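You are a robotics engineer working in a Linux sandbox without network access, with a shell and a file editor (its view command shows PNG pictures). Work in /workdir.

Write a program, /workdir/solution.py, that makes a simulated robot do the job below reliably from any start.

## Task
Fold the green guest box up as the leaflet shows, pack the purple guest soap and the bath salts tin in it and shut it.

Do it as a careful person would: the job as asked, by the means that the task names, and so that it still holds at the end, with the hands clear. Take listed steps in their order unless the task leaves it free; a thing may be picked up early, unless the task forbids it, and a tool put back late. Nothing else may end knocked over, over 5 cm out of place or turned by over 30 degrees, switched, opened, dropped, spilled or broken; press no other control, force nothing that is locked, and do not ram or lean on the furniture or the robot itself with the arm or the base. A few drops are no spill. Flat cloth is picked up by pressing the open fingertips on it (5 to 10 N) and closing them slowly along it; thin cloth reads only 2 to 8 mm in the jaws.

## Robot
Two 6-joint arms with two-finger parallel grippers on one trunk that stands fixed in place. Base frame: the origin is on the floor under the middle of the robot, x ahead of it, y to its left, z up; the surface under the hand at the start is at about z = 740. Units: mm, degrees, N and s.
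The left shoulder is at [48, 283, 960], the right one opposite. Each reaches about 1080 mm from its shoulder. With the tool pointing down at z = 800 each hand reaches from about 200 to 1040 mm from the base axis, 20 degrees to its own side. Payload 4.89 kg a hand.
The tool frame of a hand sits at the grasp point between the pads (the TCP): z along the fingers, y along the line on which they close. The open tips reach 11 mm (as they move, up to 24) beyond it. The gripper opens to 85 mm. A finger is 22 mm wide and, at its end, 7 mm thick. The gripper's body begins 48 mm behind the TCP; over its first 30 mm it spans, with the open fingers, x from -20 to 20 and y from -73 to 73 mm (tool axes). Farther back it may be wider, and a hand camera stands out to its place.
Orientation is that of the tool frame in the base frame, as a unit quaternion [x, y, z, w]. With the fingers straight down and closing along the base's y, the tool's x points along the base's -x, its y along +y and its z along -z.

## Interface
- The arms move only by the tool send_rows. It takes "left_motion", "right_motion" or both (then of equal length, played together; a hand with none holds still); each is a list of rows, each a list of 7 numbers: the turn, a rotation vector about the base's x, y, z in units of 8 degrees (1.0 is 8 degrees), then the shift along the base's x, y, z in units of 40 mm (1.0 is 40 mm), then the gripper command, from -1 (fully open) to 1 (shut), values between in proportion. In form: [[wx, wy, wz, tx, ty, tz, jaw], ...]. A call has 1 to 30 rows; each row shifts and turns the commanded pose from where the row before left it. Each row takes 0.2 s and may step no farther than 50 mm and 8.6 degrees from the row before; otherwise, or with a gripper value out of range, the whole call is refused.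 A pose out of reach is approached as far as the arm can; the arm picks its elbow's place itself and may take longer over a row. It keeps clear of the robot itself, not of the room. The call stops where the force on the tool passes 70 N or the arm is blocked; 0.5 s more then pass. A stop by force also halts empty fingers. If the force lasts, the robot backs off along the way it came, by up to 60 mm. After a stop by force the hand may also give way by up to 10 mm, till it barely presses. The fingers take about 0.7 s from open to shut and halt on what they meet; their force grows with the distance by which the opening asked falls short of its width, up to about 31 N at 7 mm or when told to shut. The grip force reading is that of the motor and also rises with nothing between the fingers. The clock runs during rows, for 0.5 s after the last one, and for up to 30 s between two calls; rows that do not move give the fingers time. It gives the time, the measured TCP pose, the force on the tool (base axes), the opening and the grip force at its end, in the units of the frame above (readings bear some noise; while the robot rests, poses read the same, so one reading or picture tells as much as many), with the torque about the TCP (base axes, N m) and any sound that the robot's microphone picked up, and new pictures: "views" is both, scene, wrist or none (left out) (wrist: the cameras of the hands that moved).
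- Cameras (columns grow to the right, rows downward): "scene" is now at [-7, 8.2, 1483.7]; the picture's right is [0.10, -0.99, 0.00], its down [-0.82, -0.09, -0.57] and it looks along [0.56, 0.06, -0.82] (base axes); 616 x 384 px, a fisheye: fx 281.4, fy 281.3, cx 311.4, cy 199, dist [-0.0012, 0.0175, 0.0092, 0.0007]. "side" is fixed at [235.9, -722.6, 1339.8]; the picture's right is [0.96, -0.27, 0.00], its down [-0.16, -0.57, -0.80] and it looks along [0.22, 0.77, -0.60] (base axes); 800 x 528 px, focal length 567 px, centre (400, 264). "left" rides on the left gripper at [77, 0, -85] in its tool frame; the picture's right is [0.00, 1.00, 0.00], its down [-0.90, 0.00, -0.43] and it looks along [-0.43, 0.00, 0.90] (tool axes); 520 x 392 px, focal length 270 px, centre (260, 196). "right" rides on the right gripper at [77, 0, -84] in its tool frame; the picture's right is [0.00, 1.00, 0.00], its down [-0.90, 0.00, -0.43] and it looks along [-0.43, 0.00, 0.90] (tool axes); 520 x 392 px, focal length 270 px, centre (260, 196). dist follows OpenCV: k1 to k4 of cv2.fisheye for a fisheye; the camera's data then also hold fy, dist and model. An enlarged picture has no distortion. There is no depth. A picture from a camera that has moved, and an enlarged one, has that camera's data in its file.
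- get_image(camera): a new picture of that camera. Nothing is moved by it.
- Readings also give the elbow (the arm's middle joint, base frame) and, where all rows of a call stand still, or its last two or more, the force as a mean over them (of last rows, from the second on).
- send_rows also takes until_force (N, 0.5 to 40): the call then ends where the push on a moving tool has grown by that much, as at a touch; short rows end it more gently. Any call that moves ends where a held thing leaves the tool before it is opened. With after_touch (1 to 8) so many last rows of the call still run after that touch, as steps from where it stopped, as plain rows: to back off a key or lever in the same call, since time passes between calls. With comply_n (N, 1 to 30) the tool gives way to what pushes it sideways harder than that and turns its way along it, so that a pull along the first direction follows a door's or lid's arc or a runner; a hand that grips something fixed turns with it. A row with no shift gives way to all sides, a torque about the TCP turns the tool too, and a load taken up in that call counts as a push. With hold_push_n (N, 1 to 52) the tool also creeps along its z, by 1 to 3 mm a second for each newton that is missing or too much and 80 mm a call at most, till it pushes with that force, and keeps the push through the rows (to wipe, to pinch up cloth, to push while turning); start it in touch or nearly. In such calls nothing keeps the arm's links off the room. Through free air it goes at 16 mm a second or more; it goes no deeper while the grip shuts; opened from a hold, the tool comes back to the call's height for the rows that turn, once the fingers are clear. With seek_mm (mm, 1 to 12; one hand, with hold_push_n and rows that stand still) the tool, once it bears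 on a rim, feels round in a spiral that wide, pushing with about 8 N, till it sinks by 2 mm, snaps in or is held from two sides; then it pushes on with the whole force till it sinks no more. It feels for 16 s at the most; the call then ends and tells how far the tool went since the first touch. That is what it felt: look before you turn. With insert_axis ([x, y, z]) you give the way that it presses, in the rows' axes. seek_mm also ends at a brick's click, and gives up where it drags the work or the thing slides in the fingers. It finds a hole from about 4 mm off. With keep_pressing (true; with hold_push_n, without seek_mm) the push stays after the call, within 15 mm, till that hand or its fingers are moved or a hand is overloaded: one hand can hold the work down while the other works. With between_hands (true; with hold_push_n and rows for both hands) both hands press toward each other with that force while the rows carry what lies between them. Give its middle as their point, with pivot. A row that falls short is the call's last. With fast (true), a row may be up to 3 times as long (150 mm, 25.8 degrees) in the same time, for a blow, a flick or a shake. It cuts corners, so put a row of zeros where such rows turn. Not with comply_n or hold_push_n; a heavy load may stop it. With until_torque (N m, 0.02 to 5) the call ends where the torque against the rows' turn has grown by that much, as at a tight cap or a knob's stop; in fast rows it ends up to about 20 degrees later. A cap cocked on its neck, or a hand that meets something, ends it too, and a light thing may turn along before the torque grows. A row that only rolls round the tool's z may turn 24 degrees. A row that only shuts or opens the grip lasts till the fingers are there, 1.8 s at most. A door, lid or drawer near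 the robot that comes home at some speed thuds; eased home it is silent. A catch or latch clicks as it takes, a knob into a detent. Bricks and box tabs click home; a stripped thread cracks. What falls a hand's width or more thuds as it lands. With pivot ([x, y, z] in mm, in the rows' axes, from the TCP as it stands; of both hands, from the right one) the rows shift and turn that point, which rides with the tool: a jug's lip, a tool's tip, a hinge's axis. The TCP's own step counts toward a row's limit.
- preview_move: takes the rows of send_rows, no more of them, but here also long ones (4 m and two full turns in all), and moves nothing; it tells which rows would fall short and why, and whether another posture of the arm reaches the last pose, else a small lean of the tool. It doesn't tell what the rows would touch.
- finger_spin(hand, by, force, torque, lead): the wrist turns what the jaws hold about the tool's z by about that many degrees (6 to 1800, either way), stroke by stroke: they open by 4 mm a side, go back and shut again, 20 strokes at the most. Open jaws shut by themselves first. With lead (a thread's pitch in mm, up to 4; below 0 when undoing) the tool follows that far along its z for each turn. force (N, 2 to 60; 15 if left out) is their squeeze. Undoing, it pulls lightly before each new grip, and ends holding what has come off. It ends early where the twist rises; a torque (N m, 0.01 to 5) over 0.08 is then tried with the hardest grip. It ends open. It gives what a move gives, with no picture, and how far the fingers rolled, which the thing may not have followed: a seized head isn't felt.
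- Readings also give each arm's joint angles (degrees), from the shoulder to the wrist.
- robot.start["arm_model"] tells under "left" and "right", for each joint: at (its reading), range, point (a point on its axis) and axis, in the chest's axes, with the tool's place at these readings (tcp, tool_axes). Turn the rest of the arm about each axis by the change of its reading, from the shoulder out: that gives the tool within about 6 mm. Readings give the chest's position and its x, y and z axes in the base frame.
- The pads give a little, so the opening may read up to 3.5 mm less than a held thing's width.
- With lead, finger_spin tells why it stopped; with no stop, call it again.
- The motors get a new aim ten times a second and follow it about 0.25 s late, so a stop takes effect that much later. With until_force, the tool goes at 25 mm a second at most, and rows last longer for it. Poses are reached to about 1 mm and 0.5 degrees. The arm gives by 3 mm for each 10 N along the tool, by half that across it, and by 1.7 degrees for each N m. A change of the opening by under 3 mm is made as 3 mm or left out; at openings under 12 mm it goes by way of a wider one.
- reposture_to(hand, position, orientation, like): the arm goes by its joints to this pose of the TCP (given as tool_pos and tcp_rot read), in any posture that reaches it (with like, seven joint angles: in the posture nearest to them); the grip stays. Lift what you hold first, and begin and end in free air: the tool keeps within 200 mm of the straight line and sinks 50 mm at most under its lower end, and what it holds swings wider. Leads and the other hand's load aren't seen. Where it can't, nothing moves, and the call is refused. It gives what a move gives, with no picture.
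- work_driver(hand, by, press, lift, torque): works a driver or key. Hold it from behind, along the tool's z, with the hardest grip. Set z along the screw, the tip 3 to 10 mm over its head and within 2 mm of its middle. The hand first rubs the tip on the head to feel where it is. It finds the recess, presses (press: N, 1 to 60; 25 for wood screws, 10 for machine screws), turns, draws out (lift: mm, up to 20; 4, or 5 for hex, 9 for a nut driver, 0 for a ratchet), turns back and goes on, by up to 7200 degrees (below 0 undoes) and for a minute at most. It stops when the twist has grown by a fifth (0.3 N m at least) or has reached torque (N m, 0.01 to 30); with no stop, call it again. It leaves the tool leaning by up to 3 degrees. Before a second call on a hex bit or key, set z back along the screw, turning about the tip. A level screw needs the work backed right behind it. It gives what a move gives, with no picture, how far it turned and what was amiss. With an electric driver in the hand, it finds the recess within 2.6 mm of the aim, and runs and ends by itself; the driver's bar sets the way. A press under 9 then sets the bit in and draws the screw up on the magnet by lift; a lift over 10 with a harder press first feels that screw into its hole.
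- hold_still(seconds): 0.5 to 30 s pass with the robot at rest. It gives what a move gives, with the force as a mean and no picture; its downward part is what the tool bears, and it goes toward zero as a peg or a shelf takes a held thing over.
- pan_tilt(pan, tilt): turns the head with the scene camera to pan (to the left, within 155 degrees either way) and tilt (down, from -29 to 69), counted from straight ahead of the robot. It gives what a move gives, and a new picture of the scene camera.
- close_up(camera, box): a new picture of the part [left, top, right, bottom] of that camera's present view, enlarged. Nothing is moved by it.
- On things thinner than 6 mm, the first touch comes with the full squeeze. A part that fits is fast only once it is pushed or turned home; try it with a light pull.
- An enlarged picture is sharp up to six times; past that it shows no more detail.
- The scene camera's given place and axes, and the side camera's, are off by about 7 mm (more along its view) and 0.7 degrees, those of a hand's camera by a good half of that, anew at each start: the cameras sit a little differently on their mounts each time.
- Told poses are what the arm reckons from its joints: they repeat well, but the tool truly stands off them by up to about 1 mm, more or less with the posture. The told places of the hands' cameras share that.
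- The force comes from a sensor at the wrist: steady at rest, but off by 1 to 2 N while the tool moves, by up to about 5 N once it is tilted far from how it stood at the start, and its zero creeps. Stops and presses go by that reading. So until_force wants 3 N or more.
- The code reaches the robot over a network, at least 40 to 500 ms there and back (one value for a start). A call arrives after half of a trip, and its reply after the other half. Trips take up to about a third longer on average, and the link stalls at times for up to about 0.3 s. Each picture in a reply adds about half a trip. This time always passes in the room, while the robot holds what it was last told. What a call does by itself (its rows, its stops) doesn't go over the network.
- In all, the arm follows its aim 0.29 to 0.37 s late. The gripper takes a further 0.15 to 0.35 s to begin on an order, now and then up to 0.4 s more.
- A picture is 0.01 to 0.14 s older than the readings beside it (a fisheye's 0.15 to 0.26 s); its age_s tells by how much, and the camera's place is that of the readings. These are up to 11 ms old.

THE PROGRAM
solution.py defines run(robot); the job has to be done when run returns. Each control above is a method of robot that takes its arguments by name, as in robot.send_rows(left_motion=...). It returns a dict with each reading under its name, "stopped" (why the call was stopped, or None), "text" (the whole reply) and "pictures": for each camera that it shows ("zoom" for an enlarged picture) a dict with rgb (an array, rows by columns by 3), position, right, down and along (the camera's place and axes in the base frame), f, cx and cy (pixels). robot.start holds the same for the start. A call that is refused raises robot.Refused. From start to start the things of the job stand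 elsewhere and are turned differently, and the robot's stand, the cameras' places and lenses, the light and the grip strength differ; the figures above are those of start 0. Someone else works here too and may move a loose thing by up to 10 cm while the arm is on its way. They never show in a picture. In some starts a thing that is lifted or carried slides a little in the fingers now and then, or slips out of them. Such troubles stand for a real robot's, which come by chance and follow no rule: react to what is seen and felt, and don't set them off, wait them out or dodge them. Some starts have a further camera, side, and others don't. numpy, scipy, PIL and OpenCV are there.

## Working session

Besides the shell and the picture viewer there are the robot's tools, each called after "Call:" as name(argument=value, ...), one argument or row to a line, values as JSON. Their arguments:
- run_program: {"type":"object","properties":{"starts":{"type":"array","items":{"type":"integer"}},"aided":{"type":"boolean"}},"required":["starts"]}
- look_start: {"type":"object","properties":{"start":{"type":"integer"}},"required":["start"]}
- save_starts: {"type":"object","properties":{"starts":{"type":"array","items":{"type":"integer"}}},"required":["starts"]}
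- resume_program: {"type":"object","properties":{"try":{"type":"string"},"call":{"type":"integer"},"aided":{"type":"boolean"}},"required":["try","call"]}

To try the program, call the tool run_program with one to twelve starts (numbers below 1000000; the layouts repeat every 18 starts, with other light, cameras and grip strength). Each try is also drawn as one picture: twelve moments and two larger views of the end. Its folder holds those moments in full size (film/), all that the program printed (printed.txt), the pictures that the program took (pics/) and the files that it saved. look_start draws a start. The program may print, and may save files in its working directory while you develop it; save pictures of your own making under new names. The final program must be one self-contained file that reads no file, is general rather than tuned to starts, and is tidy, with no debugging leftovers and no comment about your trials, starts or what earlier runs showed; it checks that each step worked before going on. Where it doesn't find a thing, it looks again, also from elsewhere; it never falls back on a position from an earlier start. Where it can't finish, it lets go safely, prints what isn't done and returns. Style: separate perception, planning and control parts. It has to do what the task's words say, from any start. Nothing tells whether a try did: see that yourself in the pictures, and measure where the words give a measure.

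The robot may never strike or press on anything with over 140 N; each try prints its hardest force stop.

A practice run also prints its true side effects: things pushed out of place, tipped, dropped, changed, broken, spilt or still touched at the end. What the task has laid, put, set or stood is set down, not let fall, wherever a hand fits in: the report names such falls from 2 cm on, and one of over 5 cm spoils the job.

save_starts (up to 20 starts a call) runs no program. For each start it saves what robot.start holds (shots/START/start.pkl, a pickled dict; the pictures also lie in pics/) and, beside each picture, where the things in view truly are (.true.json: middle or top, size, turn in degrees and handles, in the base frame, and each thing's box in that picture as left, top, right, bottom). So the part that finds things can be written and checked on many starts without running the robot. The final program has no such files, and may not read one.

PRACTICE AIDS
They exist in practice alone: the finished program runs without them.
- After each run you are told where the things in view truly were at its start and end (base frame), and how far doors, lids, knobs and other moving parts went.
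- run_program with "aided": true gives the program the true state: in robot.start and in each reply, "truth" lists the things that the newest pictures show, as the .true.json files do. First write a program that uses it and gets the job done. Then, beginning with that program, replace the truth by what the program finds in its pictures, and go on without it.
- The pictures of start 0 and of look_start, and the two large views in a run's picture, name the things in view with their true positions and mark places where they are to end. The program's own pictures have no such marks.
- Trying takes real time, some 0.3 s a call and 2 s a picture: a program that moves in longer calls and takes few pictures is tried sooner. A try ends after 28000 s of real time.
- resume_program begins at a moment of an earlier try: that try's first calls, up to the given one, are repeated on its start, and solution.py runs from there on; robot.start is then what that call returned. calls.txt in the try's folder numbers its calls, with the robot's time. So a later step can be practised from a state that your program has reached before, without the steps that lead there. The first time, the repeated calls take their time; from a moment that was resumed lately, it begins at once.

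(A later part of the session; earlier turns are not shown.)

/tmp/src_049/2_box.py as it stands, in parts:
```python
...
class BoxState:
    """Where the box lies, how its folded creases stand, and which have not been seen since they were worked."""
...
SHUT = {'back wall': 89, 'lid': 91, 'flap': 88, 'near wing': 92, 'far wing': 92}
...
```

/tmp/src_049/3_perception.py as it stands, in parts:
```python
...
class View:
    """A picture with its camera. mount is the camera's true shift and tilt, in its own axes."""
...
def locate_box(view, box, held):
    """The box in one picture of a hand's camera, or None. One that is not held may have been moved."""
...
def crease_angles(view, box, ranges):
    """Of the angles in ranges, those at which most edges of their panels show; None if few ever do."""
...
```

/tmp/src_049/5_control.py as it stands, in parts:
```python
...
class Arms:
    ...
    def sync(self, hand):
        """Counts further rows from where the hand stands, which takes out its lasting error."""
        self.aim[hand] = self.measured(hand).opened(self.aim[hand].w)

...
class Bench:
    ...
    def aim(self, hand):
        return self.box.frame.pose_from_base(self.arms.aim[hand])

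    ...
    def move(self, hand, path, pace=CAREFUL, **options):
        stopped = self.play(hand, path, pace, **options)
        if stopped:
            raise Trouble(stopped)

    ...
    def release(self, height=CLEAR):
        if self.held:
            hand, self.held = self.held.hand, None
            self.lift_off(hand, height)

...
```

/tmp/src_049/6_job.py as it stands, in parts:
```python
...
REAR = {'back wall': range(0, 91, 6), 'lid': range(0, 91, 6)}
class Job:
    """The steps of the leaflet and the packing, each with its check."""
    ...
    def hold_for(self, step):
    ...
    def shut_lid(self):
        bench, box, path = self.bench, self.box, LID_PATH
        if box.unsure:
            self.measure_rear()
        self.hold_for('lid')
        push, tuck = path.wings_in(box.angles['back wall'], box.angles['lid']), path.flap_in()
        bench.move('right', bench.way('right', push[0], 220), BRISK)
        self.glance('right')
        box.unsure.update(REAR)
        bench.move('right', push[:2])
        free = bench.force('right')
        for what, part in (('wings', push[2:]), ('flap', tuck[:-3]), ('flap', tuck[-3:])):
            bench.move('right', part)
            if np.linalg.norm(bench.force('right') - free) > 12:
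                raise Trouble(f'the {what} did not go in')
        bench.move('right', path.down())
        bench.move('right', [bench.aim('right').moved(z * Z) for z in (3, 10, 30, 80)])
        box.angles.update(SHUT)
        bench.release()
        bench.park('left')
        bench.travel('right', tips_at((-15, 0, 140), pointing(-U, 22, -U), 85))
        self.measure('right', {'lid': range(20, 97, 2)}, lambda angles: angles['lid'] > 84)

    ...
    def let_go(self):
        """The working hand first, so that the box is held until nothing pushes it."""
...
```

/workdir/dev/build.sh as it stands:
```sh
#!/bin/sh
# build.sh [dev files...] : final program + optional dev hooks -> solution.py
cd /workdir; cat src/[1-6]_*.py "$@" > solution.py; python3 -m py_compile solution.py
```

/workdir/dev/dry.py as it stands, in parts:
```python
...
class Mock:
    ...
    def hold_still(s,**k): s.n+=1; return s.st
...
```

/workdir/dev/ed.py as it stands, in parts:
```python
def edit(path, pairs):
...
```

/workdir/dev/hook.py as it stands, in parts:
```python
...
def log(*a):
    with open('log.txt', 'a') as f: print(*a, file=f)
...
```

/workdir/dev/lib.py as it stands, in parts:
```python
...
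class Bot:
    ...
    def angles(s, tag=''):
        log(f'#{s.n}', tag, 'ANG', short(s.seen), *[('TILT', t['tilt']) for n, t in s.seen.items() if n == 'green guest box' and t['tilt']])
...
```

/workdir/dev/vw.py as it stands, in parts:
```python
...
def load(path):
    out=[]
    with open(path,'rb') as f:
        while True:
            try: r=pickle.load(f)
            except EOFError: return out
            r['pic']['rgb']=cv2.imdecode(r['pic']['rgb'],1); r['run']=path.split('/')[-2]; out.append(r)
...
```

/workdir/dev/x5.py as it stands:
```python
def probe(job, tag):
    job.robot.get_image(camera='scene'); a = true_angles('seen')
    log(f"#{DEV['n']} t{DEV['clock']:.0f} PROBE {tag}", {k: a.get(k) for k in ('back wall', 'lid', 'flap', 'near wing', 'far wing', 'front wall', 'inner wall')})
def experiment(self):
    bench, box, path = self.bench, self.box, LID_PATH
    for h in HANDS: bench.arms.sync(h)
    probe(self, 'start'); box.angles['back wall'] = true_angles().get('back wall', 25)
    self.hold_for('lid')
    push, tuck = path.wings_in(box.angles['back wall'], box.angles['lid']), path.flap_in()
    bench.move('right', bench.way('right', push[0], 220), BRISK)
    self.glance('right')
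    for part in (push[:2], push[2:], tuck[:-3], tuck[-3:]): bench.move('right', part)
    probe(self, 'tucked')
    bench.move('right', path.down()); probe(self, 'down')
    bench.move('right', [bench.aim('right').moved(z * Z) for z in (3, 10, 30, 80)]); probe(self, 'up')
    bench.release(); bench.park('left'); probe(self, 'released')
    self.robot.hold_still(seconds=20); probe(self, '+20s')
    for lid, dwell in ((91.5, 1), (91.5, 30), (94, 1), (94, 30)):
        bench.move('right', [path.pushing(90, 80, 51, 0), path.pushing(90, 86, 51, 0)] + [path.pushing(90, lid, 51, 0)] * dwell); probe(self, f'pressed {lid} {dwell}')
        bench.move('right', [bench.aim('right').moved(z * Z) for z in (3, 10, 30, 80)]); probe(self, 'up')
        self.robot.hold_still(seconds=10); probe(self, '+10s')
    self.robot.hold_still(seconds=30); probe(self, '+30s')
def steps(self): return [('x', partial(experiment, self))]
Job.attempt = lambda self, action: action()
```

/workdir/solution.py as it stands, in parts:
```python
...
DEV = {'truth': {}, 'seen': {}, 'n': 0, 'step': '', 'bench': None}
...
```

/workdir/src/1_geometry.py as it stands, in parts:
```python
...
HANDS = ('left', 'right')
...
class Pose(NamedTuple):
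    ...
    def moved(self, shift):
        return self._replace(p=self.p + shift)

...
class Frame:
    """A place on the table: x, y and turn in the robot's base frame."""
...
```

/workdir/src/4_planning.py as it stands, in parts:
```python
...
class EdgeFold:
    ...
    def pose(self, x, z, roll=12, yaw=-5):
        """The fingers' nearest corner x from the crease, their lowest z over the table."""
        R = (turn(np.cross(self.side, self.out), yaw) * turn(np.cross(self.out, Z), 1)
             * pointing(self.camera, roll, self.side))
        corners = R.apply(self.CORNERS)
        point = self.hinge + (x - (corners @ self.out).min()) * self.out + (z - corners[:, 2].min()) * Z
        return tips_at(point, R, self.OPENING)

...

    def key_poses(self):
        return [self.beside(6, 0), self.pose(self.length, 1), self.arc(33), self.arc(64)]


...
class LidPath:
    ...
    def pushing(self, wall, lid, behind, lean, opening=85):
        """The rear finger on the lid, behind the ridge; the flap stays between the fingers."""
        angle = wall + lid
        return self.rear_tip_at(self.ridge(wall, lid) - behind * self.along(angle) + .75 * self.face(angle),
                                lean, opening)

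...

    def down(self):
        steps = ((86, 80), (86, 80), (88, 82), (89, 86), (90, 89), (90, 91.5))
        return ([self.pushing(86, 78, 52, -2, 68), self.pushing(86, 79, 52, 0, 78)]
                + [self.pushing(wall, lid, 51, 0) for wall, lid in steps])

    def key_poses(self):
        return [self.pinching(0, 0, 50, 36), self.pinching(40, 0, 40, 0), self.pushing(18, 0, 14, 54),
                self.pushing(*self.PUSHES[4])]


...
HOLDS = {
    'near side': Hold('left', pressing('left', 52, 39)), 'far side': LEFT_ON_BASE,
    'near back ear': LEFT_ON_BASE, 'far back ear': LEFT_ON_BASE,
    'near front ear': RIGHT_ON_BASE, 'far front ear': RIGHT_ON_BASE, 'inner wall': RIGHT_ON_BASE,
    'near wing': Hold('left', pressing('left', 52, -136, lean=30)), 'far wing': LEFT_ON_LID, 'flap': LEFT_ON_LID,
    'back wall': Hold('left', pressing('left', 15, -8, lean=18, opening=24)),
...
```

Call:
resume_program(
  try="049_start105",
  call=217,
  aided=true,
)

```text
start 105: the program ran to its end; ended at 624 s after 50 calls; force stops 0; side effects: none; picture: runs/050_start105/film.png
truly, at the start (base frame, mm): green guest box middle [400.0, -30.0, 741.0], turned -180.0 degrees; purple guest soap middle [318.0, 254.0, 754.0], turned -18.0 degrees; green guest box inside top [400.0, -31.0, 742.0], turned -180.0 degrees; bath salts tin middle [352.0, 343.0, 754.0], turned -29.0 degrees; guest box leaflet middle [688.0, -119.0, 873.0], turned -87.0 degrees; green guest box left side middle [508.0, -30.0, 741.0], turned to -0.0 degrees (shut 90.0, open 0.0); green guest box left front ear middle [508.0, 59.0, 741.0], turned to -0.0 degrees (shut 90.0, open 0.0); green guest box left back ear middle [508.0, -118.0, 741.0], turned to 0.0 degrees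 (shut 90.0, open 0.0); green guest box front wall middle [400.0, 59.0, 741.0], turned to -0.0 degrees (shut 90.0, open 0.0); green guest box wall top middle [400.0, 89.0, 741.0], turned to -0.0 degrees (shut 90.0, open 0.0); green guest box back wall middle [400.0, -119.0, 741.0], turned to -0.0 degrees (shut 90.0, open 0.0); green guest box inner wall middle [400.0, 118.0, 741.0], turned to -0.0 degrees (shut 90.0, open 0.0); green guest box left lid wing middle [498.0, -208.0, 741.0], turned to 0.0 degrees (shut 90.0, open 0.0); green guest box lid middle [400.0, -205.0, 741.0], turned to -0.0 degrees (shut 90.0, open 0.0); green guest box right side middle [292.0, -30.0, 741.0], turned to -0.0 degrees (shut 90.0, open 0.0); red soap tray middle [335.0, 298.0, 745.0], turned -21.0 degrees
truly, at the end (base frame, mm): green guest box middle [408.0, -17.0, 741.0], turned 180.0 degrees; purple guest soap middle [379.0, -20.0, 751.0], turned 0.0 degrees; green guest box inside top [408.0, -19.0, 742.0], turned 180.0 degrees; bath salts tin middle [446.0, -22.0, 752.0], turned -29.0 degrees; red soap tray middle [335.0, 298.0, 745.0], turned -21.0 degrees; green guest box wall top middle [408.0, 43.0, 795.0], turned to 88.9 degrees (shut 90.0, open 0.0); green guest box front wall middle [408.0, 45.0, 768.0], turned to 89.5 degrees (shut 90.0, open 0.0); green guest box left front ear middle [459.0, 42.0, 767.0], turned to 89.6 degrees (shut 90.0, open 0.0); green guest box inner wall middle [408.0, 40.0, 768.0], turned to 90.4 degrees (shut 90.0, open 0.0); green guest box lid flap middle [408.0, 36.0, 766.0], turned to 84.7 degrees (shut 90.0, open 0.0); green guest box right front ear middle [357.0, 43.0, 767.0], turned to 89.6 degrees (shut 90.0, open 0.0); green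 guest box lid middle [408.0, -23.0, 792.0], turned to 95.1 degrees (shut 90.0, open 0.0); green guest box left side middle [488.0, -18.0, 768.0], turned to 91.3 degrees (shut 90.0, open 0.0); green guest box left lid wing middle [484.0, -21.0, 772.0], turned to 94.9 degrees (shut 90.0, open 0.0); green guest box right lid wing middle [332.0, -21.0, 772.0], turned to 95.0 degrees (shut 90.0, open 0.0); green guest box right side middle [328.0, -17.0, 768.0], turned to 91.3 degrees (shut 90.0, open 0.0)
truly, parts that move: green guest box left side turns from 90 (shut) to 0 (open) degrees: -0 at the start, -0 to 91.6 on the way, 91.3 at the end; green guest box left front ear turns from 90 (shut) to 0 (open) degrees: -0 at the start, -0.3 to 162.8 on the way, 89.6 at the end; green guest box left back ear turns from 90 (shut) to 0 (open) degrees: 0 at the start, -0.3 to 103.9 on the way, 89.9 at the end; green guest box front wall turns from 90 (shut) to 0 (open) degrees: -0 at the start, -0 to 90.5 on the way, 89.5 at the end; green guest box wall top turns from 90 (shut) to 0 (open) degrees: -0 at the start, -0 to 90.1 on the way, 88.9 at the end; green guest box back wall turns from 90 (shut) to 0 (open) degrees: -0 at the start, -0 to 87.9 on the way, 87.9 at the end; green guest box inner wall turns from 90 (shut) to 0 (open) degrees: -0 at the start, -0 to 134 on the way, 90.4 at the end; green guest box left lid wing turns from 90 (shut) to 0 (open) degrees: 0 at the start, 0 to 95.5 on the way, 94.9 at the end
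The box is folded, packed and shut.
```

```bash
cd /workdir; cut -c1-200 runs/050_start105/log.txt | sed 's/left_mean.*//'
```

```text
#218 t0 PROBE start {'back wall': 24.5, 'lid': 0.0, 'flap': None, 'near wing': 95.4, 'far wing': None, 'front wall': 89.5, 'inner wall': 90.2}
  #219 hold_for t465 L(47.8 65.1 123.4) e(-0.4 0.3 -0.3) F(-1 -1 -0) w31.6 
#220 LOC err(0.5 -1.8 -0.2) truemoved(0.8 1.9 0.4) BW=24 FBE=92 FFE=90 FS=91 FW=95 FW=90 IW=90 NBE=96 NFE=90 NS=91 WT=89 0.4s
  #221 press t467 L(47.6 64.4 66.1) e(-0.3 -0.7 0.5) F(-1 -1 1) w31.6 T-0.18 
  #222 press t469 L(49.0 65.1 55.2) e(1.0 0.2 9.3) F(-4 -0 24) w33.2 T-0.01 
  #223 experiment t472 R(-50.3 -246.5 119.1) e(-0.3 0.2 0.3) F(-2 -0 1) w85.0 
#224 LOC err(0.9 -1.8 -0.1) truemoved(-0.3 1.6 0.1) FBE=92 FFE=90 FS=91 FW=95 F=42 FW=90 IW=90 NFE=90 NS=91 NW=95 WT=89 0.3s
  #225 experiment t474 R(-50.4 -190.2 77.9) e(-0.4 -0.1 0.2) F(-1 -0 0) w85.0 
  #226 experiment t477 R(-50.1 31.9 138.8) e(-0.2 0.2 0.7) F(0 -0 0) w85.0 
  #227 experiment t480 R(-50.5 15.5 84.8) e(-0.5 0.3 0.4) F(2 1 1) w58.1 
  #228 experiment t482 R(-50.3 19.9 70.4) e(-0.3 0.1 0.0) F(-1 1 2) w58.1 
#229 t482 PROBE tucked {'back wall': None, 'lid': 75.0, 'flap': 106.3, 'near wing': 95.1, 'far wing': 95.0, 'front wall': 89.5, 'inner wall': 90.3}
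  #230 experiment t485 R(-49.6 46.9 53.8) e(0.4 0.6 -0.1) F(1 -1 -0) w85.0 
#231 t485 PROBE down {'back wall': None, 'lid': 91.8, 'flap': 88.4, 'near wing': 95.1, 'far wing': 95.0, 'front wall': 90.4, 'inner wall': 90.3}
  #232 experiment t488 R(-50.4 46.4 133.2) e(-0.4 0.1 -0.7) F(2 -0 -1) w85.0 
#233 t488 PROBE up {'back wall': None, 'lid': 93.1, 'flap': 86.8, 'near wing': 95.1, 'far wing': 95.0, 'front wall': 90.4, 'inner wall': 90.3}
  #234 lift_off t489 L(47.4 65.3 100.0) e(0.1 -0.2 0.0) F(-1 -1 -0) w35.9 
  #235 park t493 L(21.3 357.3 249.7) e(-0.8 -0.6 -0.3) F(1 -0 -0) w0.0 
#236 t493 PROBE released {'back wall': 87.8, 'lid': 93.1, 'flap': 86.8, 'near wing': 95.1, 'far wing': 95.0, 'front wall': 89.5, 'inner wall': 90.3}
#238 t514 PROBE +20s {'back wall': 87.8, 'lid': 93.1, 'flap': 86.8, 'near wing': 95.1, 'far wing': 95.0, 'front wall': 89.5, 'inner wall': 90.3}
  #239 experiment t516 R(-50.0 46.6 53.6) e(0 0.3 -0.3) F(1 -0 -0) w85.0 
#240 t516 PROBE pressed 91.5 1 {'back wall': 87.9, 'lid': 93.8, 'flap': 86.1, 'near wing': 95.1, 'far wing': 95.0, 'front wall': 89.5, 'inner wall': 90.3}
  #241 experiment t518 R(-50.3 46.6 133.8) e(-0.3 0.3 -0.1) F(1 0 -1) w85.0 
#242 t518 PROBE up {'back wall': 87.9, 'lid': 93.8, 'flap': 86.1, 'near wing': 95.1, 'far wing': 95.0, 'front wall': 89.5, 'inner wall': 90.3}
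#244 t529 PROBE +10s {'back wall': 87.9, 'lid': 93.8, 'flap': 86.1, 'near wing': 95.1, 'far wing': 95.0, 'front wall': 89.5, 'inner wall': 90.3}
  #246 experiment t538 R(-49.8 46.4 53.9) e(0.2 0.1 0) F(0 1 -0) w85.0  
#247 t538 PROBE pressed 91.5 30 {'back wall': 87.9, 'lid': 93.8, 'flap': 86.1, 'near wing': 95.1, 'far wing': 95.0, 'front wall': 89.5, 'inner wall': 90.3}
  #248 experiment t540 R(-50.0 45.7 134.0) e(0 -0.6 0.1) F(0 -1 -1) w85.0 
#249 t540 PROBE up {'back wall': 87.9, 'lid': 93.8, 'flap': 86.1, 'near wing': 95.1, 'far wing': 95.0, 'front wall': 89.5, 'inner wall': 90.3}
#251 t551 PROBE +10s {'back wall': 87.9, 'lid': 93.8, 'flap': 86.1, 'near wing': 95.1, 'far wing': 95.0, 'front wall': 89.5, 'inner wall': 90.3}
  #252 experiment t554 R(-49.7 45.6 51.9) e(0.3 -0.6 0.9) F(1 0 2) w85.0 
#253 t554 PROBE pressed 94 1 {'back wall': 87.9, 'lid': 95.1, 'flap': 84.7, 'near wing': 95.0, 'far wing': 94.9, 'front wall': 89.5, 'inner wall': 90.3}
  #254 experiment t556 R(-50.0 45.8 130.7) e(0 -0.4 -0.3) F(1 -0 -0) w85.0 
#255 t556 PROBE up {'back wall': 87.9, 'lid': 95.1, 'flap': 84.7, 'near wing': 95.0, 'far wing': 94.9, 'front wall': 89.5, 'inner wall': 90.3}
#257 t567 PROBE +10s {'back wall': 87.9, 'lid': 95.1, 'flap': 84.7, 'near wing': 95.0, 'far wing': 94.9, 'front wall': 89.5, 'inner wall': 90.3}
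  #259 experiment t576 R(-49.8 46.4 52.0) e(0.2 0.2 1.0) F(1 -1 3) w85.0  
#260 t576 PROBE pressed 94 30 {'back wall': 87.9, 'lid': 95.1, 'flap': 84.7, 'near wing': 95.0, 'far wing': 94.9, 'front wall': 89.5, 'inner wall': 90.4}
  #261 experiment t578 R(-50.1 46.2 130.6) e(-0.1 0 -0.4) F(1 0 -0) w85.0 
#262 t578 PROBE up {'back wall': 87.9, 'lid': 95.1, 'flap': 84.7, 'near wing': 95.0, 'far wing': 94.9, 'front wall': 89.5, 'inner wall': 90.4}
#264 t589 PROBE +10s {'back wall': 87.9, 'lid': 95.1, 'flap': 84.7, 'near wing': 95.0, 'far wing': 94.9, 'front wall': 89.5, 'inner wall': 90.4}
#266 t620 PROBE +30s {'back wall': 87.9, 'lid': 95.1, 'flap': 84.7, 'near wing': 95.0, 'far wing': 94.9, 'front wall': 89.5, 'inner wall': 90.4}
  #267 park t624 R(19.7 -522.4 249.7) e(0.2 -0.5 -0.3) F(0 -0 -1) w0.0 
```

```bash
cd /workdir
python3 - <<'EOF'
exec(open('/workdir/dev/vw.py').read())
import json
def pic(p):
    d=json.load(open(p[:-4]+'.json')); d={k:np.array(v) if isinstance(v,list) else v for k,v in d.items()}; d['rgb']=cv2.imread(p)[...,::-1]; return d
st=pickle.load(open('runs/049_start105/states.pkl','rb'))
box=BoxState(Frame(407,-18,0)); box.angles={**st['angles'],**SHUT}; box.unsure={'back wall','lid'}
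v=View(pic('runs/049_start105/pics/275_right.png'),st['mounts']['right'])
s=locate_box(v,box,False); print(s and s.frame.place); box.frame=s.frame
print(crease_angles(v,box,{'lid':range(20,97,2)}))
box.angles=dict(st['angles']); box.unsure=set()
for p in ('260_left','264_right'):
    h=p[4:]; q=pic(f'runs/049_start105/pics/{p}.png'); q['position']=q['position']+st['offset'][h]
    s=locate_box(View(q,st['mounts'][h]),box,h=='right'); print(p,s.frame.place)
EOF
python3 - <<'EOF'
s=open('/workdir/dev/x5.py').read()
a=s.index("    self.robot.hold_still(seconds=20)"); b=s.index("def steps(self)")
s=s[:a]+'''    bench.move('right', [path.pushing(90, lid, 51, 0) for lid in (70, 80, 86, 89, 91.5)]); probe(self, 'pressed again')
    bench.move('right', [bench.aim('right').moved(z * Z) for z in (3, 10, 30, 80)]); probe(self, 'up')
'''+s[b:]
s=s.replace("    self.hold_for('lid')\n","    HOLDS['lid'] = HOLDS['lid']._replace(pose=HOLDS['lid'].pose.moved(-2.5 * V)); self.hold_for('lid')\n")
open('/workdir/dev/x6.py','w').write(s)
EOF
python3 dev/resume.py 049_start105 217 dev/x6.py >/dev/null
```

```text
None
Traceback (most recent call last):
  File "<stdin>", line 8, in <module>
AttributeError: 'NoneType' object has no attribute 'frame'
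```

Call:
resume_program(
  try="049_start105",
  call=217,
  aided=true,
)

```text
start 105: the program ran to its end; ended at 501 s after 24 calls; force stops 0; side effects: none; picture: runs/051_start105/film.png
truly, at the start (base frame, mm): green guest box middle [400.0, -30.0, 741.0], turned -180.0 degrees; purple guest soap middle [318.0, 254.0, 754.0], turned -18.0 degrees; green guest box inside top [400.0, -31.0, 742.0], turned -180.0 degrees; bath salts tin middle [352.0, 343.0, 754.0], turned -29.0 degrees; guest box leaflet middle [688.0, -119.0, 873.0], turned -87.0 degrees; green guest box left side middle [508.0, -30.0, 741.0], turned to -0.0 degrees (shut 90.0, open 0.0); green guest box left front ear middle [508.0, 59.0, 741.0], turned to -0.0 degrees (shut 90.0, open 0.0); green guest box left back ear middle [508.0, -118.0, 741.0], turned to 0.0 degrees (shut 90.0, open 0.0); green guest box front wall middle [400.0, 59.0, 741.0], turned to -0.0 degrees (shut 90.0, open 0.0); green guest box wall top middle [400.0, 89.0, 741.0], turned to -0.0 degrees (shut 90.0, open 0.0); green guest box back wall middle [400.0, -119.0, 741.0], turned to -0.0 degrees (shut 90.0, open 0.0); green guest box inner wall middle [400.0, 118.0, 741.0], turned to -0.0 degrees (shut 90.0, open 0.0); green guest box left lid wing middle [498.0, -208.0, 741.0], turned to 0.0 degrees (shut 90.0, open 0.0); green guest box lid middle [400.0, -205.0, 741.0], turned to -0.0 degrees (shut 90.0, open 0.0); green guest box right side middle [292.0, -30.0, 741.0], turned to -0.0 degrees (shut 90.0, open 0.0); red soap tray middle [335.0, 298.0, 745.0], turned -21.0 degrees
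truly, at the end (base frame, mm): green guest box middle [408.0, -17.0, 741.0], turned -180.0 degrees; purple guest soap middle [379.0, -20.0, 751.0], turned 0.0 degrees; green guest box inside top [408.0, -18.0, 742.0], turned -180.0 degrees; bath salts tin middle [446.0, -22.0, 752.0], turned -29.0 degrees; red soap tray middle [335.0, 298.0, 745.0], turned -21.0 degrees; green guest box wall top middle [408.0, 43.0, 795.0], turned to 89.0 degrees (shut 90.0, open 0.0); green guest box front wall middle [408.0, 45.0, 768.0], turned to 89.5 degrees (shut 90.0, open 0.0); green guest box inner wall middle [408.0, 40.0, 768.0], turned to 90.3 degrees (shut 90.0, open 0.0); green guest box lid flap middle [408.0, 37.0, 767.0], turned to 85.5 degrees (shut 90.0, open 0.0); green guest box lid middle [408.0, -22.0, 793.0], turned to 94.4 degrees (shut 90.0, open 0.0); green guest box left lid wing middle [484.0, -20.0, 772.0], turned to 94.9 degrees (shut 90.0, open 0.0); green guest box left side middle [488.0, -17.0, 768.0], turned to 91.3 degrees (shut 90.0, open 0.0); green guest box right lid wing middle [332.0, -20.0, 772.0], turned to 94.9 degrees (shut 90.0, open 0.0); green guest box right side middle [328.0, -17.0, 768.0], turned to 91.3 degrees (shut 90.0, open 0.0)
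truly, parts that move: green guest box left side turns from 90 (shut) to 0 (open) degrees: -0 at the start, -0 to 91.3 on the way, 91.3 at the end; green guest box left front ear turns from 90 (shut) to 0 (open) degrees: -0 at the start, -0 to -0 on the way, -0 at the end; green guest box left back ear turns from 90 (shut) to 0 (open) degrees: 0 at the start, 0 to 92.5 on the way, 89.6 at the end; green guest box front wall turns from 90 (shut) to 0 (open) degrees: -0 at the start, -0 to 89.6 on the way, 89.5 at the end; green guest box wall top turns from 90 (shut) to 0 (open) degrees: -0 at the start, -0 to 89 on the way, 89 at the end; green guest box back wall turns from 90 (shut) to 0 (open) degrees: -0 at the start, -0 to 90.5 on the way, 87.9 at the end; green guest box inner wall turns from 90 (shut) to 0 (open) degrees: -0 at the start, -0 to 90.3 on the way, 90.3 at the end; green guest box left lid wing turns from 90 (shut) to 0 (open) degrees: 0 at the start, 0 to 95.4 on the way, 94.9 at the end
The box is folded, packed and shut.
```

```bash
cd /workdir; cut -c1-200 runs/051_start105/log.txt | sed 's/left_mean.*//'
```

```text
#218 t0 PROBE start {'back wall': 24.5, 'lid': 0.0, 'flap': 42.5, 'near wing': 95.4, 'far wing': 95.4, 'front wall': 89.5, 'inner wall': 90.2}
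  #219 hold_for t465 L(47.9 62.4 123.5) e(-0.2 0.1 -0.2) F(-2 -1 0) w31.6 
#220 LOC err(0.4 -1.8 -0.2) truemoved(0.8 1.9 0.4) BW=24 FBE=92 FS=91 FW=95 FW=90 IW=90 NBE=96 NS=91 NW=95 WT=89 0.3s
  #221 press t467 L(47.1 63.0 65.5) e(-0.9 0.5 -0.1) F(-1 -1 1) w31.6 T-0.17 
  #222 press t469 L(48.3 62.6 56.3) e(0.3 0.2 10.4) F(-5 0 26) w33.5 T0.05 
  #223 experiment t472 R(-50.7 -246.1 119.6) e(-0.7 0.6 0.7) F(-2 -0 2) w85.0 
#224 LOC err(0.9 -2.3 0) truemoved(-0.2 1.7 0) BW=24 FBE=92 FS=91 FW=95 F=42 FW=90 IW=90 NBE=96 NS=91 NW=95 WT=89 0.3s
  #225 experiment t474 R(-49.7 -190.6 77.2) e(0.3 -0.4 -0.5) F(-0 -1 0) w85.0 
  #226 experiment t478 R(-49.7 31.6 138.4) e(0.3 0 0.3) F(-1 -1 -0) w85.0 
  #227 experiment t480 R(-50.1 15.3 84.8) e(-0.1 0.1 0.4) F(2 0 0) w58.1 
  #228 experiment t482 R(-49.5 20.0 70.6) e(0.4 0.3 0.2) F(2 2 2) w58.1 
#229 t482 PROBE tucked {'back wall': 86.4, 'lid': 74.8, 'flap': 107.0, 'near wing': 95.1, 'far wing': 95.0, 'front wall': 89.5, 'inner wall': 90.3}
  #230 experiment t485 R(-49.9 44.3 59.7) e(0.1 -1.8 5.8) F(-1 -7 16) w85.0 
#231 t485 PROBE down {'back wall': 90.5, 'lid': 83.8, 'flap': 123.9, 'near wing': 95.1, 'far wing': 95.0, 'front wall': 89.5, 'inner wall': 90.3}
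  #232 experiment t487 R(-50.2 45.9 133.1) e(-0.2 -0.5 -0.8) F(1 -0 -1) w85.0 
#233 t487 PROBE up {'back wall': 87.3, 'lid': 84.5, 'flap': 95.0, 'near wing': 95.1, 'far wing': 95.0, 'front wall': 89.6, 'inner wall': 90.3}
  #234 lift_off t489 L(46.6 63.4 100.4) e(-0.7 0 0.4) F(-1 -1 -0) w35.9 
  #235 park t492 L(20.9 358.3 249.9) e(-1.3 -0.2 -0.1) F(0 -1 0) w0.0 
#236 t492 PROBE released {'back wall': 87.2, 'lid': 82.8, 'flap': 94.2, 'near wing': 95.1, 'far wing': 95.0, 'front wall': 89.5, 'inner wall': 90.3}
  #237 experiment t495 R(-49.4 46.1 52.9) e(0.6 -0.3 -1.0) F(1 0 -0) w85.0 
#238 t495 PROBE pressed again {'back wall': 87.9, 'lid': 94.4, 'flap': 85.5, 'near wing': 94.9, 'far wing': 94.9, 'front wall': 89.5, 'inner wall': 90.3}
  #239 experiment t497 R(-49.7 45.7 132.7) e(0.3 -0.7 -1.2) F(1 0 -1) w85.0 
#240 t497 PROBE up {'back wall': 87.9, 'lid': 94.4, 'flap': 85.5, 'near wing': 94.9, 'far wing': 94.9, 'front wall': 89.5, 'inner wall': 90.3}
  #241 park t501 R(20.2 -521.3 249.2) e(0.7 0.2 -0.8) F(1 -0 -1) w0.0 
```

```bash
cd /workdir
python3 - <<'EOF'
exec(open('dev/ed.py').read())
edit('4_planning.py',[(("    def down(self):","    def key_poses(self):\n        return [self.pinching"),'''    def down(self):
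        """Opens the jaws off the flap, and stops short of the finger that holds the front wall."""
        return [self.pushing(86, 78, 52, -2, 68), self.pushing(86, 79, 52, 0, 78)] + [self.pushing(86, 80, 51, 0)] * 2

    def home(self):
        return [self.pushing(wall, lid, 51, 0) for wall, lid in ((88, 82), (89, 86), (90, 89), (90, 91.5))]

''')])
edit('6_job.py',[('''        bench.move('right', path.down())
''','''        bench.move('right', path.down())
        bench.release(0)
        bench.move('right', path.home())
'''),('''        box.angles.update(SHUT)
        bench.release()
''','''        box.angles.update(SHUT)
'''),("angles['lid'] > 84","angles['lid'] > 89")])
EOF
python3 - <<'EOF'
exec(open('/workdir/dev/vw.py').read())
import json
def pic(p):
    d=json.load(open(p[:-4]+'.json')); d={k:np.array(v) if isinstance(v,list) else v for k,v in d.items()}; d['rgb']=cv2.imread(p)[...,::-1]; return d
st=pickle.load(open('runs/049_start105/states.pkl','rb'))
v=View(pic('runs/049_start105/pics/275_right.png'),st['mounts']['right'])
for f in ((407,-18,0),(408,-20,0),(406,-17,.3)):
    box=BoxState(Frame(*f)); box.angles={**st['angles'],**SHUT}
    print(crease_angles(v,box,{'lid':range(20,97,2)}))
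EOF
python3 dev/dry2.py 0 8 13 15 | cut -c1-170
cat > dev/x7.py <<'EOF'

PROBE = ('shut_lid', 'lift_off')
def experiment(self):
    for h in HANDS: self.bench.arms.sync(h)
    HOLDS['lid'] = HOLDS['lid']._replace(pose=HOLDS['lid'].pose.moved(-2.5 * V))
    self.shut_lid()
    log('AGAIN'); self.box.unsure.update(REAR); self.let_go()
    self.shut_lid()
def steps(self): return [('x', partial(experiment, self))]
Job.attempt = lambda self, action: action()
EOF
python3 dev/resume.py 049_start105 217 dev/x7.py >/dev/null
```

```text
{'lid': np.float64(88.62708466542053)}
{'lid': np.float64(88.11769095275018)}
{'lid': np.float64(75.9553677933874)}
0 [439. -79.  -1.] t=356 joint 8 near wing/right j2; arms 9 roll_front_wall/link/w3; leaflet 30 far side/right f-1; table 34 crease_back_wall/right link; near side:[  18.
8 [ 388. -210.   -9.] t=371 joint 6 near wing/right j2; arms 9 roll_front_wall/link/w3; leaflet 7 far wing/right f-1; table 34 crease_back_wall/right link; near back ear:
13 [ 401. -231.   -7.] t=392 joint 7 near wing/right j2; arms 9 roll_front_wall/link/w3; leaflet 29 far wing/right f-1; table 34 crease_back_wall/right link; near back ea
15 [400. -30.   0.] t=366 joint 6 near wing/right j2; arms 9 roll_front_wall/link/w3; leaflet 15 far side/right f1; table 34 crease_back_wall/right link; near side:[12.  
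```

Call:
resume_program(
  try="049_start105",
  call=217,
  aided=true,
)

```text
start 105: the program ran to its end; ended at 556 s after 59 calls; force stops 0; side effects: none; picture: runs/052_start105/film.png
truly, at the start (base frame, mm): green guest box middle [400.0, -30.0, 741.0], turned -180.0 degrees; purple guest soap middle [318.0, 254.0, 754.0], turned -18.0 degrees; green guest box inside top [400.0, -31.0, 742.0], turned -180.0 degrees; bath salts tin middle [352.0, 343.0, 754.0], turned -29.0 degrees; guest box leaflet middle [688.0, -119.0, 873.0], turned -87.0 degrees; green guest box left side middle [508.0, -30.0, 741.0], turned to -0.0 degrees (shut 90.0, open 0.0); green guest box left front ear middle [508.0, 59.0, 741.0], turned to -0.0 degrees (shut 90.0, open 0.0); green guest box left back ear middle [508.0, -118.0, 741.0], turned to 0.0 degrees (shut 90.0, open 0.0); green guest box front wall middle [400.0, 59.0, 741.0], turned to -0.0 degrees (shut 90.0, open 0.0); green guest box wall top middle [400.0, 89.0, 741.0], turned to -0.0 degrees (shut 90.0, open 0.0); green guest box back wall middle [400.0, -119.0, 741.0], turned to -0.0 degrees (shut 90.0, open 0.0); green guest box inner wall middle [400.0, 118.0, 741.0], turned to -0.0 degrees (shut 90.0, open 0.0); green guest box left lid wing middle [498.0, -208.0, 741.0], turned to 0.0 degrees (shut 90.0, open 0.0); green guest box lid middle [400.0, -205.0, 741.0], turned to -0.0 degrees (shut 90.0, open 0.0); green guest box right side middle [292.0, -30.0, 741.0], turned to -0.0 degrees (shut 90.0, open 0.0); red soap tray middle [335.0, 298.0, 745.0], turned -21.0 degrees
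truly, at the end (base frame, mm): green guest box middle [409.0, -16.0, 741.0], turned 180.0 degrees; purple guest soap middle [380.0, -19.0, 751.0], turned 0.0 degrees; green guest box inside top [409.0, -18.0, 742.0], turned 180.0 degrees; bath salts tin middle [447.0, -22.0, 752.0], turned -30.0 degrees; red soap tray middle [335.0, 298.0, 745.0], turned -21.0 degrees; green guest box wall top middle [409.0, 44.0, 795.0], turned to 89.0 degrees (shut 90.0, open 0.0); green guest box front wall middle [409.0, 46.0, 768.0], turned to 89.5 degrees (shut 90.0, open 0.0); green guest box inner wall middle [409.0, 41.0, 768.0], turned to 90.3 degrees (shut 90.0, open 0.0); green guest box lid flap middle [409.0, 37.0, 768.0], turned to 85.7 degrees (shut 90.0, open 0.0); green guest box lid middle [409.0, -22.0, 793.0], turned to 94.1 degrees (shut 90.0, open 0.0); green guest box left lid wing middle [485.0, -20.0, 773.0], turned to 94.9 degrees (shut 90.0, open 0.0); green guest box left side middle [489.0, -17.0, 768.0], turned to 91.3 degrees (shut 90.0, open 0.0); green guest box right lid wing middle [333.0, -19.0, 773.0], turned to 95.1 degrees (shut 90.0, open 0.0); green guest box right side middle [329.0, -16.0, 768.0], turned to 91.3 degrees (shut 90.0, open 0.0)
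truly, parts that move: green guest box left side turns from 90 (shut) to 0 (open) degrees: -0 at the start, -0 to 91.3 on the way, 91.3 at the end; green guest box left front ear turns from 90 (shut) to 0 (open) degrees: -0 at the start, -0 to -0 on the way, -0 at the end; green guest box left back ear turns from 90 (shut) to 0 (open) degrees: 0 at the start, 0 to 92.5 on the way, 89.9 at the end; green guest box front wall turns from 90 (shut) to 0 (open) degrees: -0 at the start, -0 to 89.6 on the way, 89.5 at the end; green guest box wall top turns from 90 (shut) to 0 (open) degrees: -0 at the start, -0 to 89 on the way, 89 at the end; green guest box back wall turns from 90 (shut) to 0 (open) degrees: -0 at the start, -0 to 90.5 on the way, 87.9 at the end; green guest box inner wall turns from 90 (shut) to 0 (open) degrees: -0 at the start, -0 to 90.3 on the way, 90.3 at the end; green guest box left lid wing turns from 90 (shut) to 0 (open) degrees: 0 at the start, 0 to 95.4 on the way, 94.9 at the end
The box is folded, packed and shut.
```

```bash
cd /workdir; cut -c1-220 runs/052_start105/log.txt | sed 's/left_mean.*//; s/FBE=[0-9]* //; s/FFE=[0-9]* //; s/NFE=[0-9]* //; s/FS=91 //; s/NS=91 //; s/FW=9[05] //g; s/NW=95 //; s/WT=89//; s/IW=90 //'
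```

```text
  #218 hold_for t465 L(47.5 62.9 123.5) e(-0.7 0.6 -0.2) F(-1 -1 -0) w31.6 
#219 LOC err(0.7 -1.7 -0.2) truemoved(0.8 1.9 0.4) BW=24 NBE=96  0.3s
  #220 press t467 L(48.2 62.4 65.4) e(0.2 -0.2 -0.2) F(-1 -1 0) w31.6 T-0.24 
  #221 press t468 L(49.1 62.1 56.6) e(1.1 -0.3 10.7) F(-4 -1 29) w33.2 T0.04 
  #222 shut_lid t471 R(-50.1 -246.0 121.0) e(-0.2 0.4 0.7) F(-2 -1 0) w85.0  | BW=24 F=42 NBE=96  (-0.7 1.6 0.2)
#224 LOC err(1.1 -1.9 0) truemoved(-0.5 1.6 0.0) BW=24 F=42 NBE=96  0.3s
  #225 shut_lid t474 R(-50.5 -190.4 78.8) e(-0.5 -0.6 -0.2) F(-1 -1 1) w85.0  | BW=24 F=42 NBE=96  (-1.1 1.9 0.0)
  #227 shut_lid t478 R(-50.4 30.8 138.0) e(-0.4 -0.8 -0.1) F(-0 -1 -0) w85.0  | BW=90 F=42 L=42 NBE=96  (-1.1 1.9 0.0)
  #229 shut_lid t481 R(-50.4 15.2 84.5) e(-0.4 0.0 0.1) F(2 1 -1) w58.1  | BW=85 F=106 L=65 NBE=91  (-1.1 1.9 0.0)
  #231 shut_lid t483 R(-50.7 19.8 70.3) e(-0.7 -0.1 -0.1) F(-1 1 1) w58.1  | BW=86 F=107 L=75 NBE=90  (-1.1 1.9 0.0)
  #233 shut_lid t485 R(-50.5 39.5 71.0) e(-0.5 -0.9 -0.4) F(3 -1 1) w85.0  | BW=88 F=102 L=76 NBE=90  (-1.1 1.9 0.0)
  #235 lift_off t487 L(47.4 62.7 73.8) e(0.1 -0.5 -0.2) F(-1 -1 -0) w36.5  | BW=88 F=97 L=77 NBE=90  (-1.1 1.4 -0.4)
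  #237 shut_lid t489 R(-49.9 45.6 52.9) e(0.1 -0.7 -1.0) F(1 -0 1) w85.0  | BW=90 F=88 L=93 NBE=90  (-0.3 1.9 -0.6)
  #239 shut_lid t491 R(-50.3 45.2 132.6) e(-0.3 -1.1 -1.3) F(0 -0 -1) w85.0  | BW=88 F=86 L=94 NBE=90  (-0.3 1.9 -0.6)
  #241 park t495 L(21.9 357.3 249.9) e(-0.1 -0.7 -0.1) F(0 0 1) w0.0 
  #242 shut_lid t497 R(-15.5 -0.6 139.2) e(-0.5 -0.6 -0.8) F(-0 -1 0) w85.0 
#243 LOC err(-0.1 -1.6 0.0) truemoved(-0.3 1.9 -0.6) BW=88 F=86 L=94 NBE=90  0.3s
#243 RANGE lid 93 true 93.8 1.3s
AGAIN
  #244 let_go t501 R(-15.1 -0.7 200.0) e(0 0.3 0) F(1 -0 -0) w85.0 
  #245 let_go t504 R(24.4 -521.1 249.8) e(-0.1 0.9 -0.2) F(1 -0 -1) w0.0 
  #246 let_go t505 L(19.3 357.1 249.8) e(0.2 -0.8 -0.2) F(1 -0 -0) w0.0  
  #247 measure_rear t508 R(10.0 -109.8 219.5) e(0.0 0.4 -0.5) F(1 -0 -1) w40.0 
#248 LOC FAIL truemoved(0.1 1.6 0) BW=88 F=86 L=94 NBE=90  0.3s
#248 RANGE back wall 88 true 87.9 lid 84 true 93.8 6.6s
  #249 park t518 R(24.9 -522.6 249.7) e(0.3 -0.9 -0.3) F(1 -0 -1) w0.0 
  #250 hold_for t521 L(48.0 61.4 123.7) e(0.1 -1.2 0.1) F(-1 -0 0) w32.1 
#251 LOC err(0.6 -2.0 0.0) truemoved(0.1 1.6 0) BW=88 F=86 L=94 NBE=90  0.4s
  #252 press t523 L(47.9 62.8 65.4) e(-0.2 0.4 -0.3) F(-1 -1 0) w32.1 T-0.14 
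  #253 press t525 L(48.9 62.6 56.4) e(1.0 0.4 10.4) F(-6 -0 28) w34.0 T0.17 
  #254 shut_lid t528 R(-50.1 10.3 174.1) e(-0.1 -1.1 0.2) F(-1 0 0) w85.0  | BW=88 F=86 L=94 NBE=90  (-0.6 2.0 0)
#256 LOC err(0.7 -3.1 0.1) truemoved(-0.6 2.0 0) BW=88 F=86 L=94 NBE=90  0.8s
  #257 shut_lid t532 R(-49.8 49.5 114.8) e(0.2 0.1 -0.3) F(0 0 1) w85.0  | BW=88 F=86 L=94 NBE=90  (-0.7 3.1 -0.1)
  #259 shut_lid t533 R(-50.3 31.8 137.8) e(-0.3 0.1 -0.4) F(0 -1 -0) w85.0  | BW=88 F=86 L=94 NBE=90  (-0.5 3.1 0.0)
  #261 shut_lid t536 R(-50.3 15.8 84.3) e(-0.3 0.6 0.1) F(1 -1 -0) w57.5  | BW=88 F=86 L=94 NBE=90  (-0.5 3.1 0.0)
  #263 shut_lid t538 R(-49.7 20.0 70.1) e(0.2 0.1 -0.1) F(1 -0 0) w57.5  | BW=88 F=86 L=94 NBE=90  (-0.5 3.1 0.0)
  #265 shut_lid t540 R(-50.1 41.2 71.4) e(-0.1 0.8 0) F(1 -0 -0) w85.0  | BW=88 F=86 L=94 NBE=90  (-0.5 3.1 0.0)
  #267 lift_off t542 L(48.2 64.0 74.5) e(0.3 0.3 0.4) F(-1 -1 -0) w36.5  | BW=88 F=86 L=94 NBE=90  (-0.5 3.1 0.0)
  #269 shut_lid t544 R(-49.7 47.1 53.5) e(0.3 0.7 -0.4) F(0 0 -0) w85.0  | BW=88 F=86 L=94 NBE=90  (-0.5 3.1 0.0)
  #271 shut_lid t546 R(-50.0 47.0 133.7) e(0 0.6 -0.2) F(1 -0 -1) w85.0  | BW=88 F=86 L=94 NBE=90  (-0.5 3.1 0.0)
  #273 park t550 L(19.6 359.3 249.8) e(0.6 -0.1 -0.2) F(0 -0 0) w0.0 
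  #274 shut_lid t551 R(-14.4 0.1 139.6) e(0.6 0.1 -0.4) F(1 -1 -1) w85.0 
#275 LOC err(0.4 -1.6 -0.2) truemoved(-0.5 3.1 0.0) BW=88 F=86 L=94 NBE=90  0.2s
#275 RANGE lid 94 true 94.1 1.2s
  #276 park t556 R(23.1 -521.9 249.9) e(-1.1 0.2 -0.1) F(1 0 -1) w0.0 
```

```bash
cd /workdir; dev/build.sh; grep -c "DEV\[" solution.py; grep -n "release(0)" solution.py; cp solution.py backup/solution_053.py; rm -rf /tmp/src_053; cp -r src /tmp/src_053
```

```text
0
1634:        bench.release(0)
```

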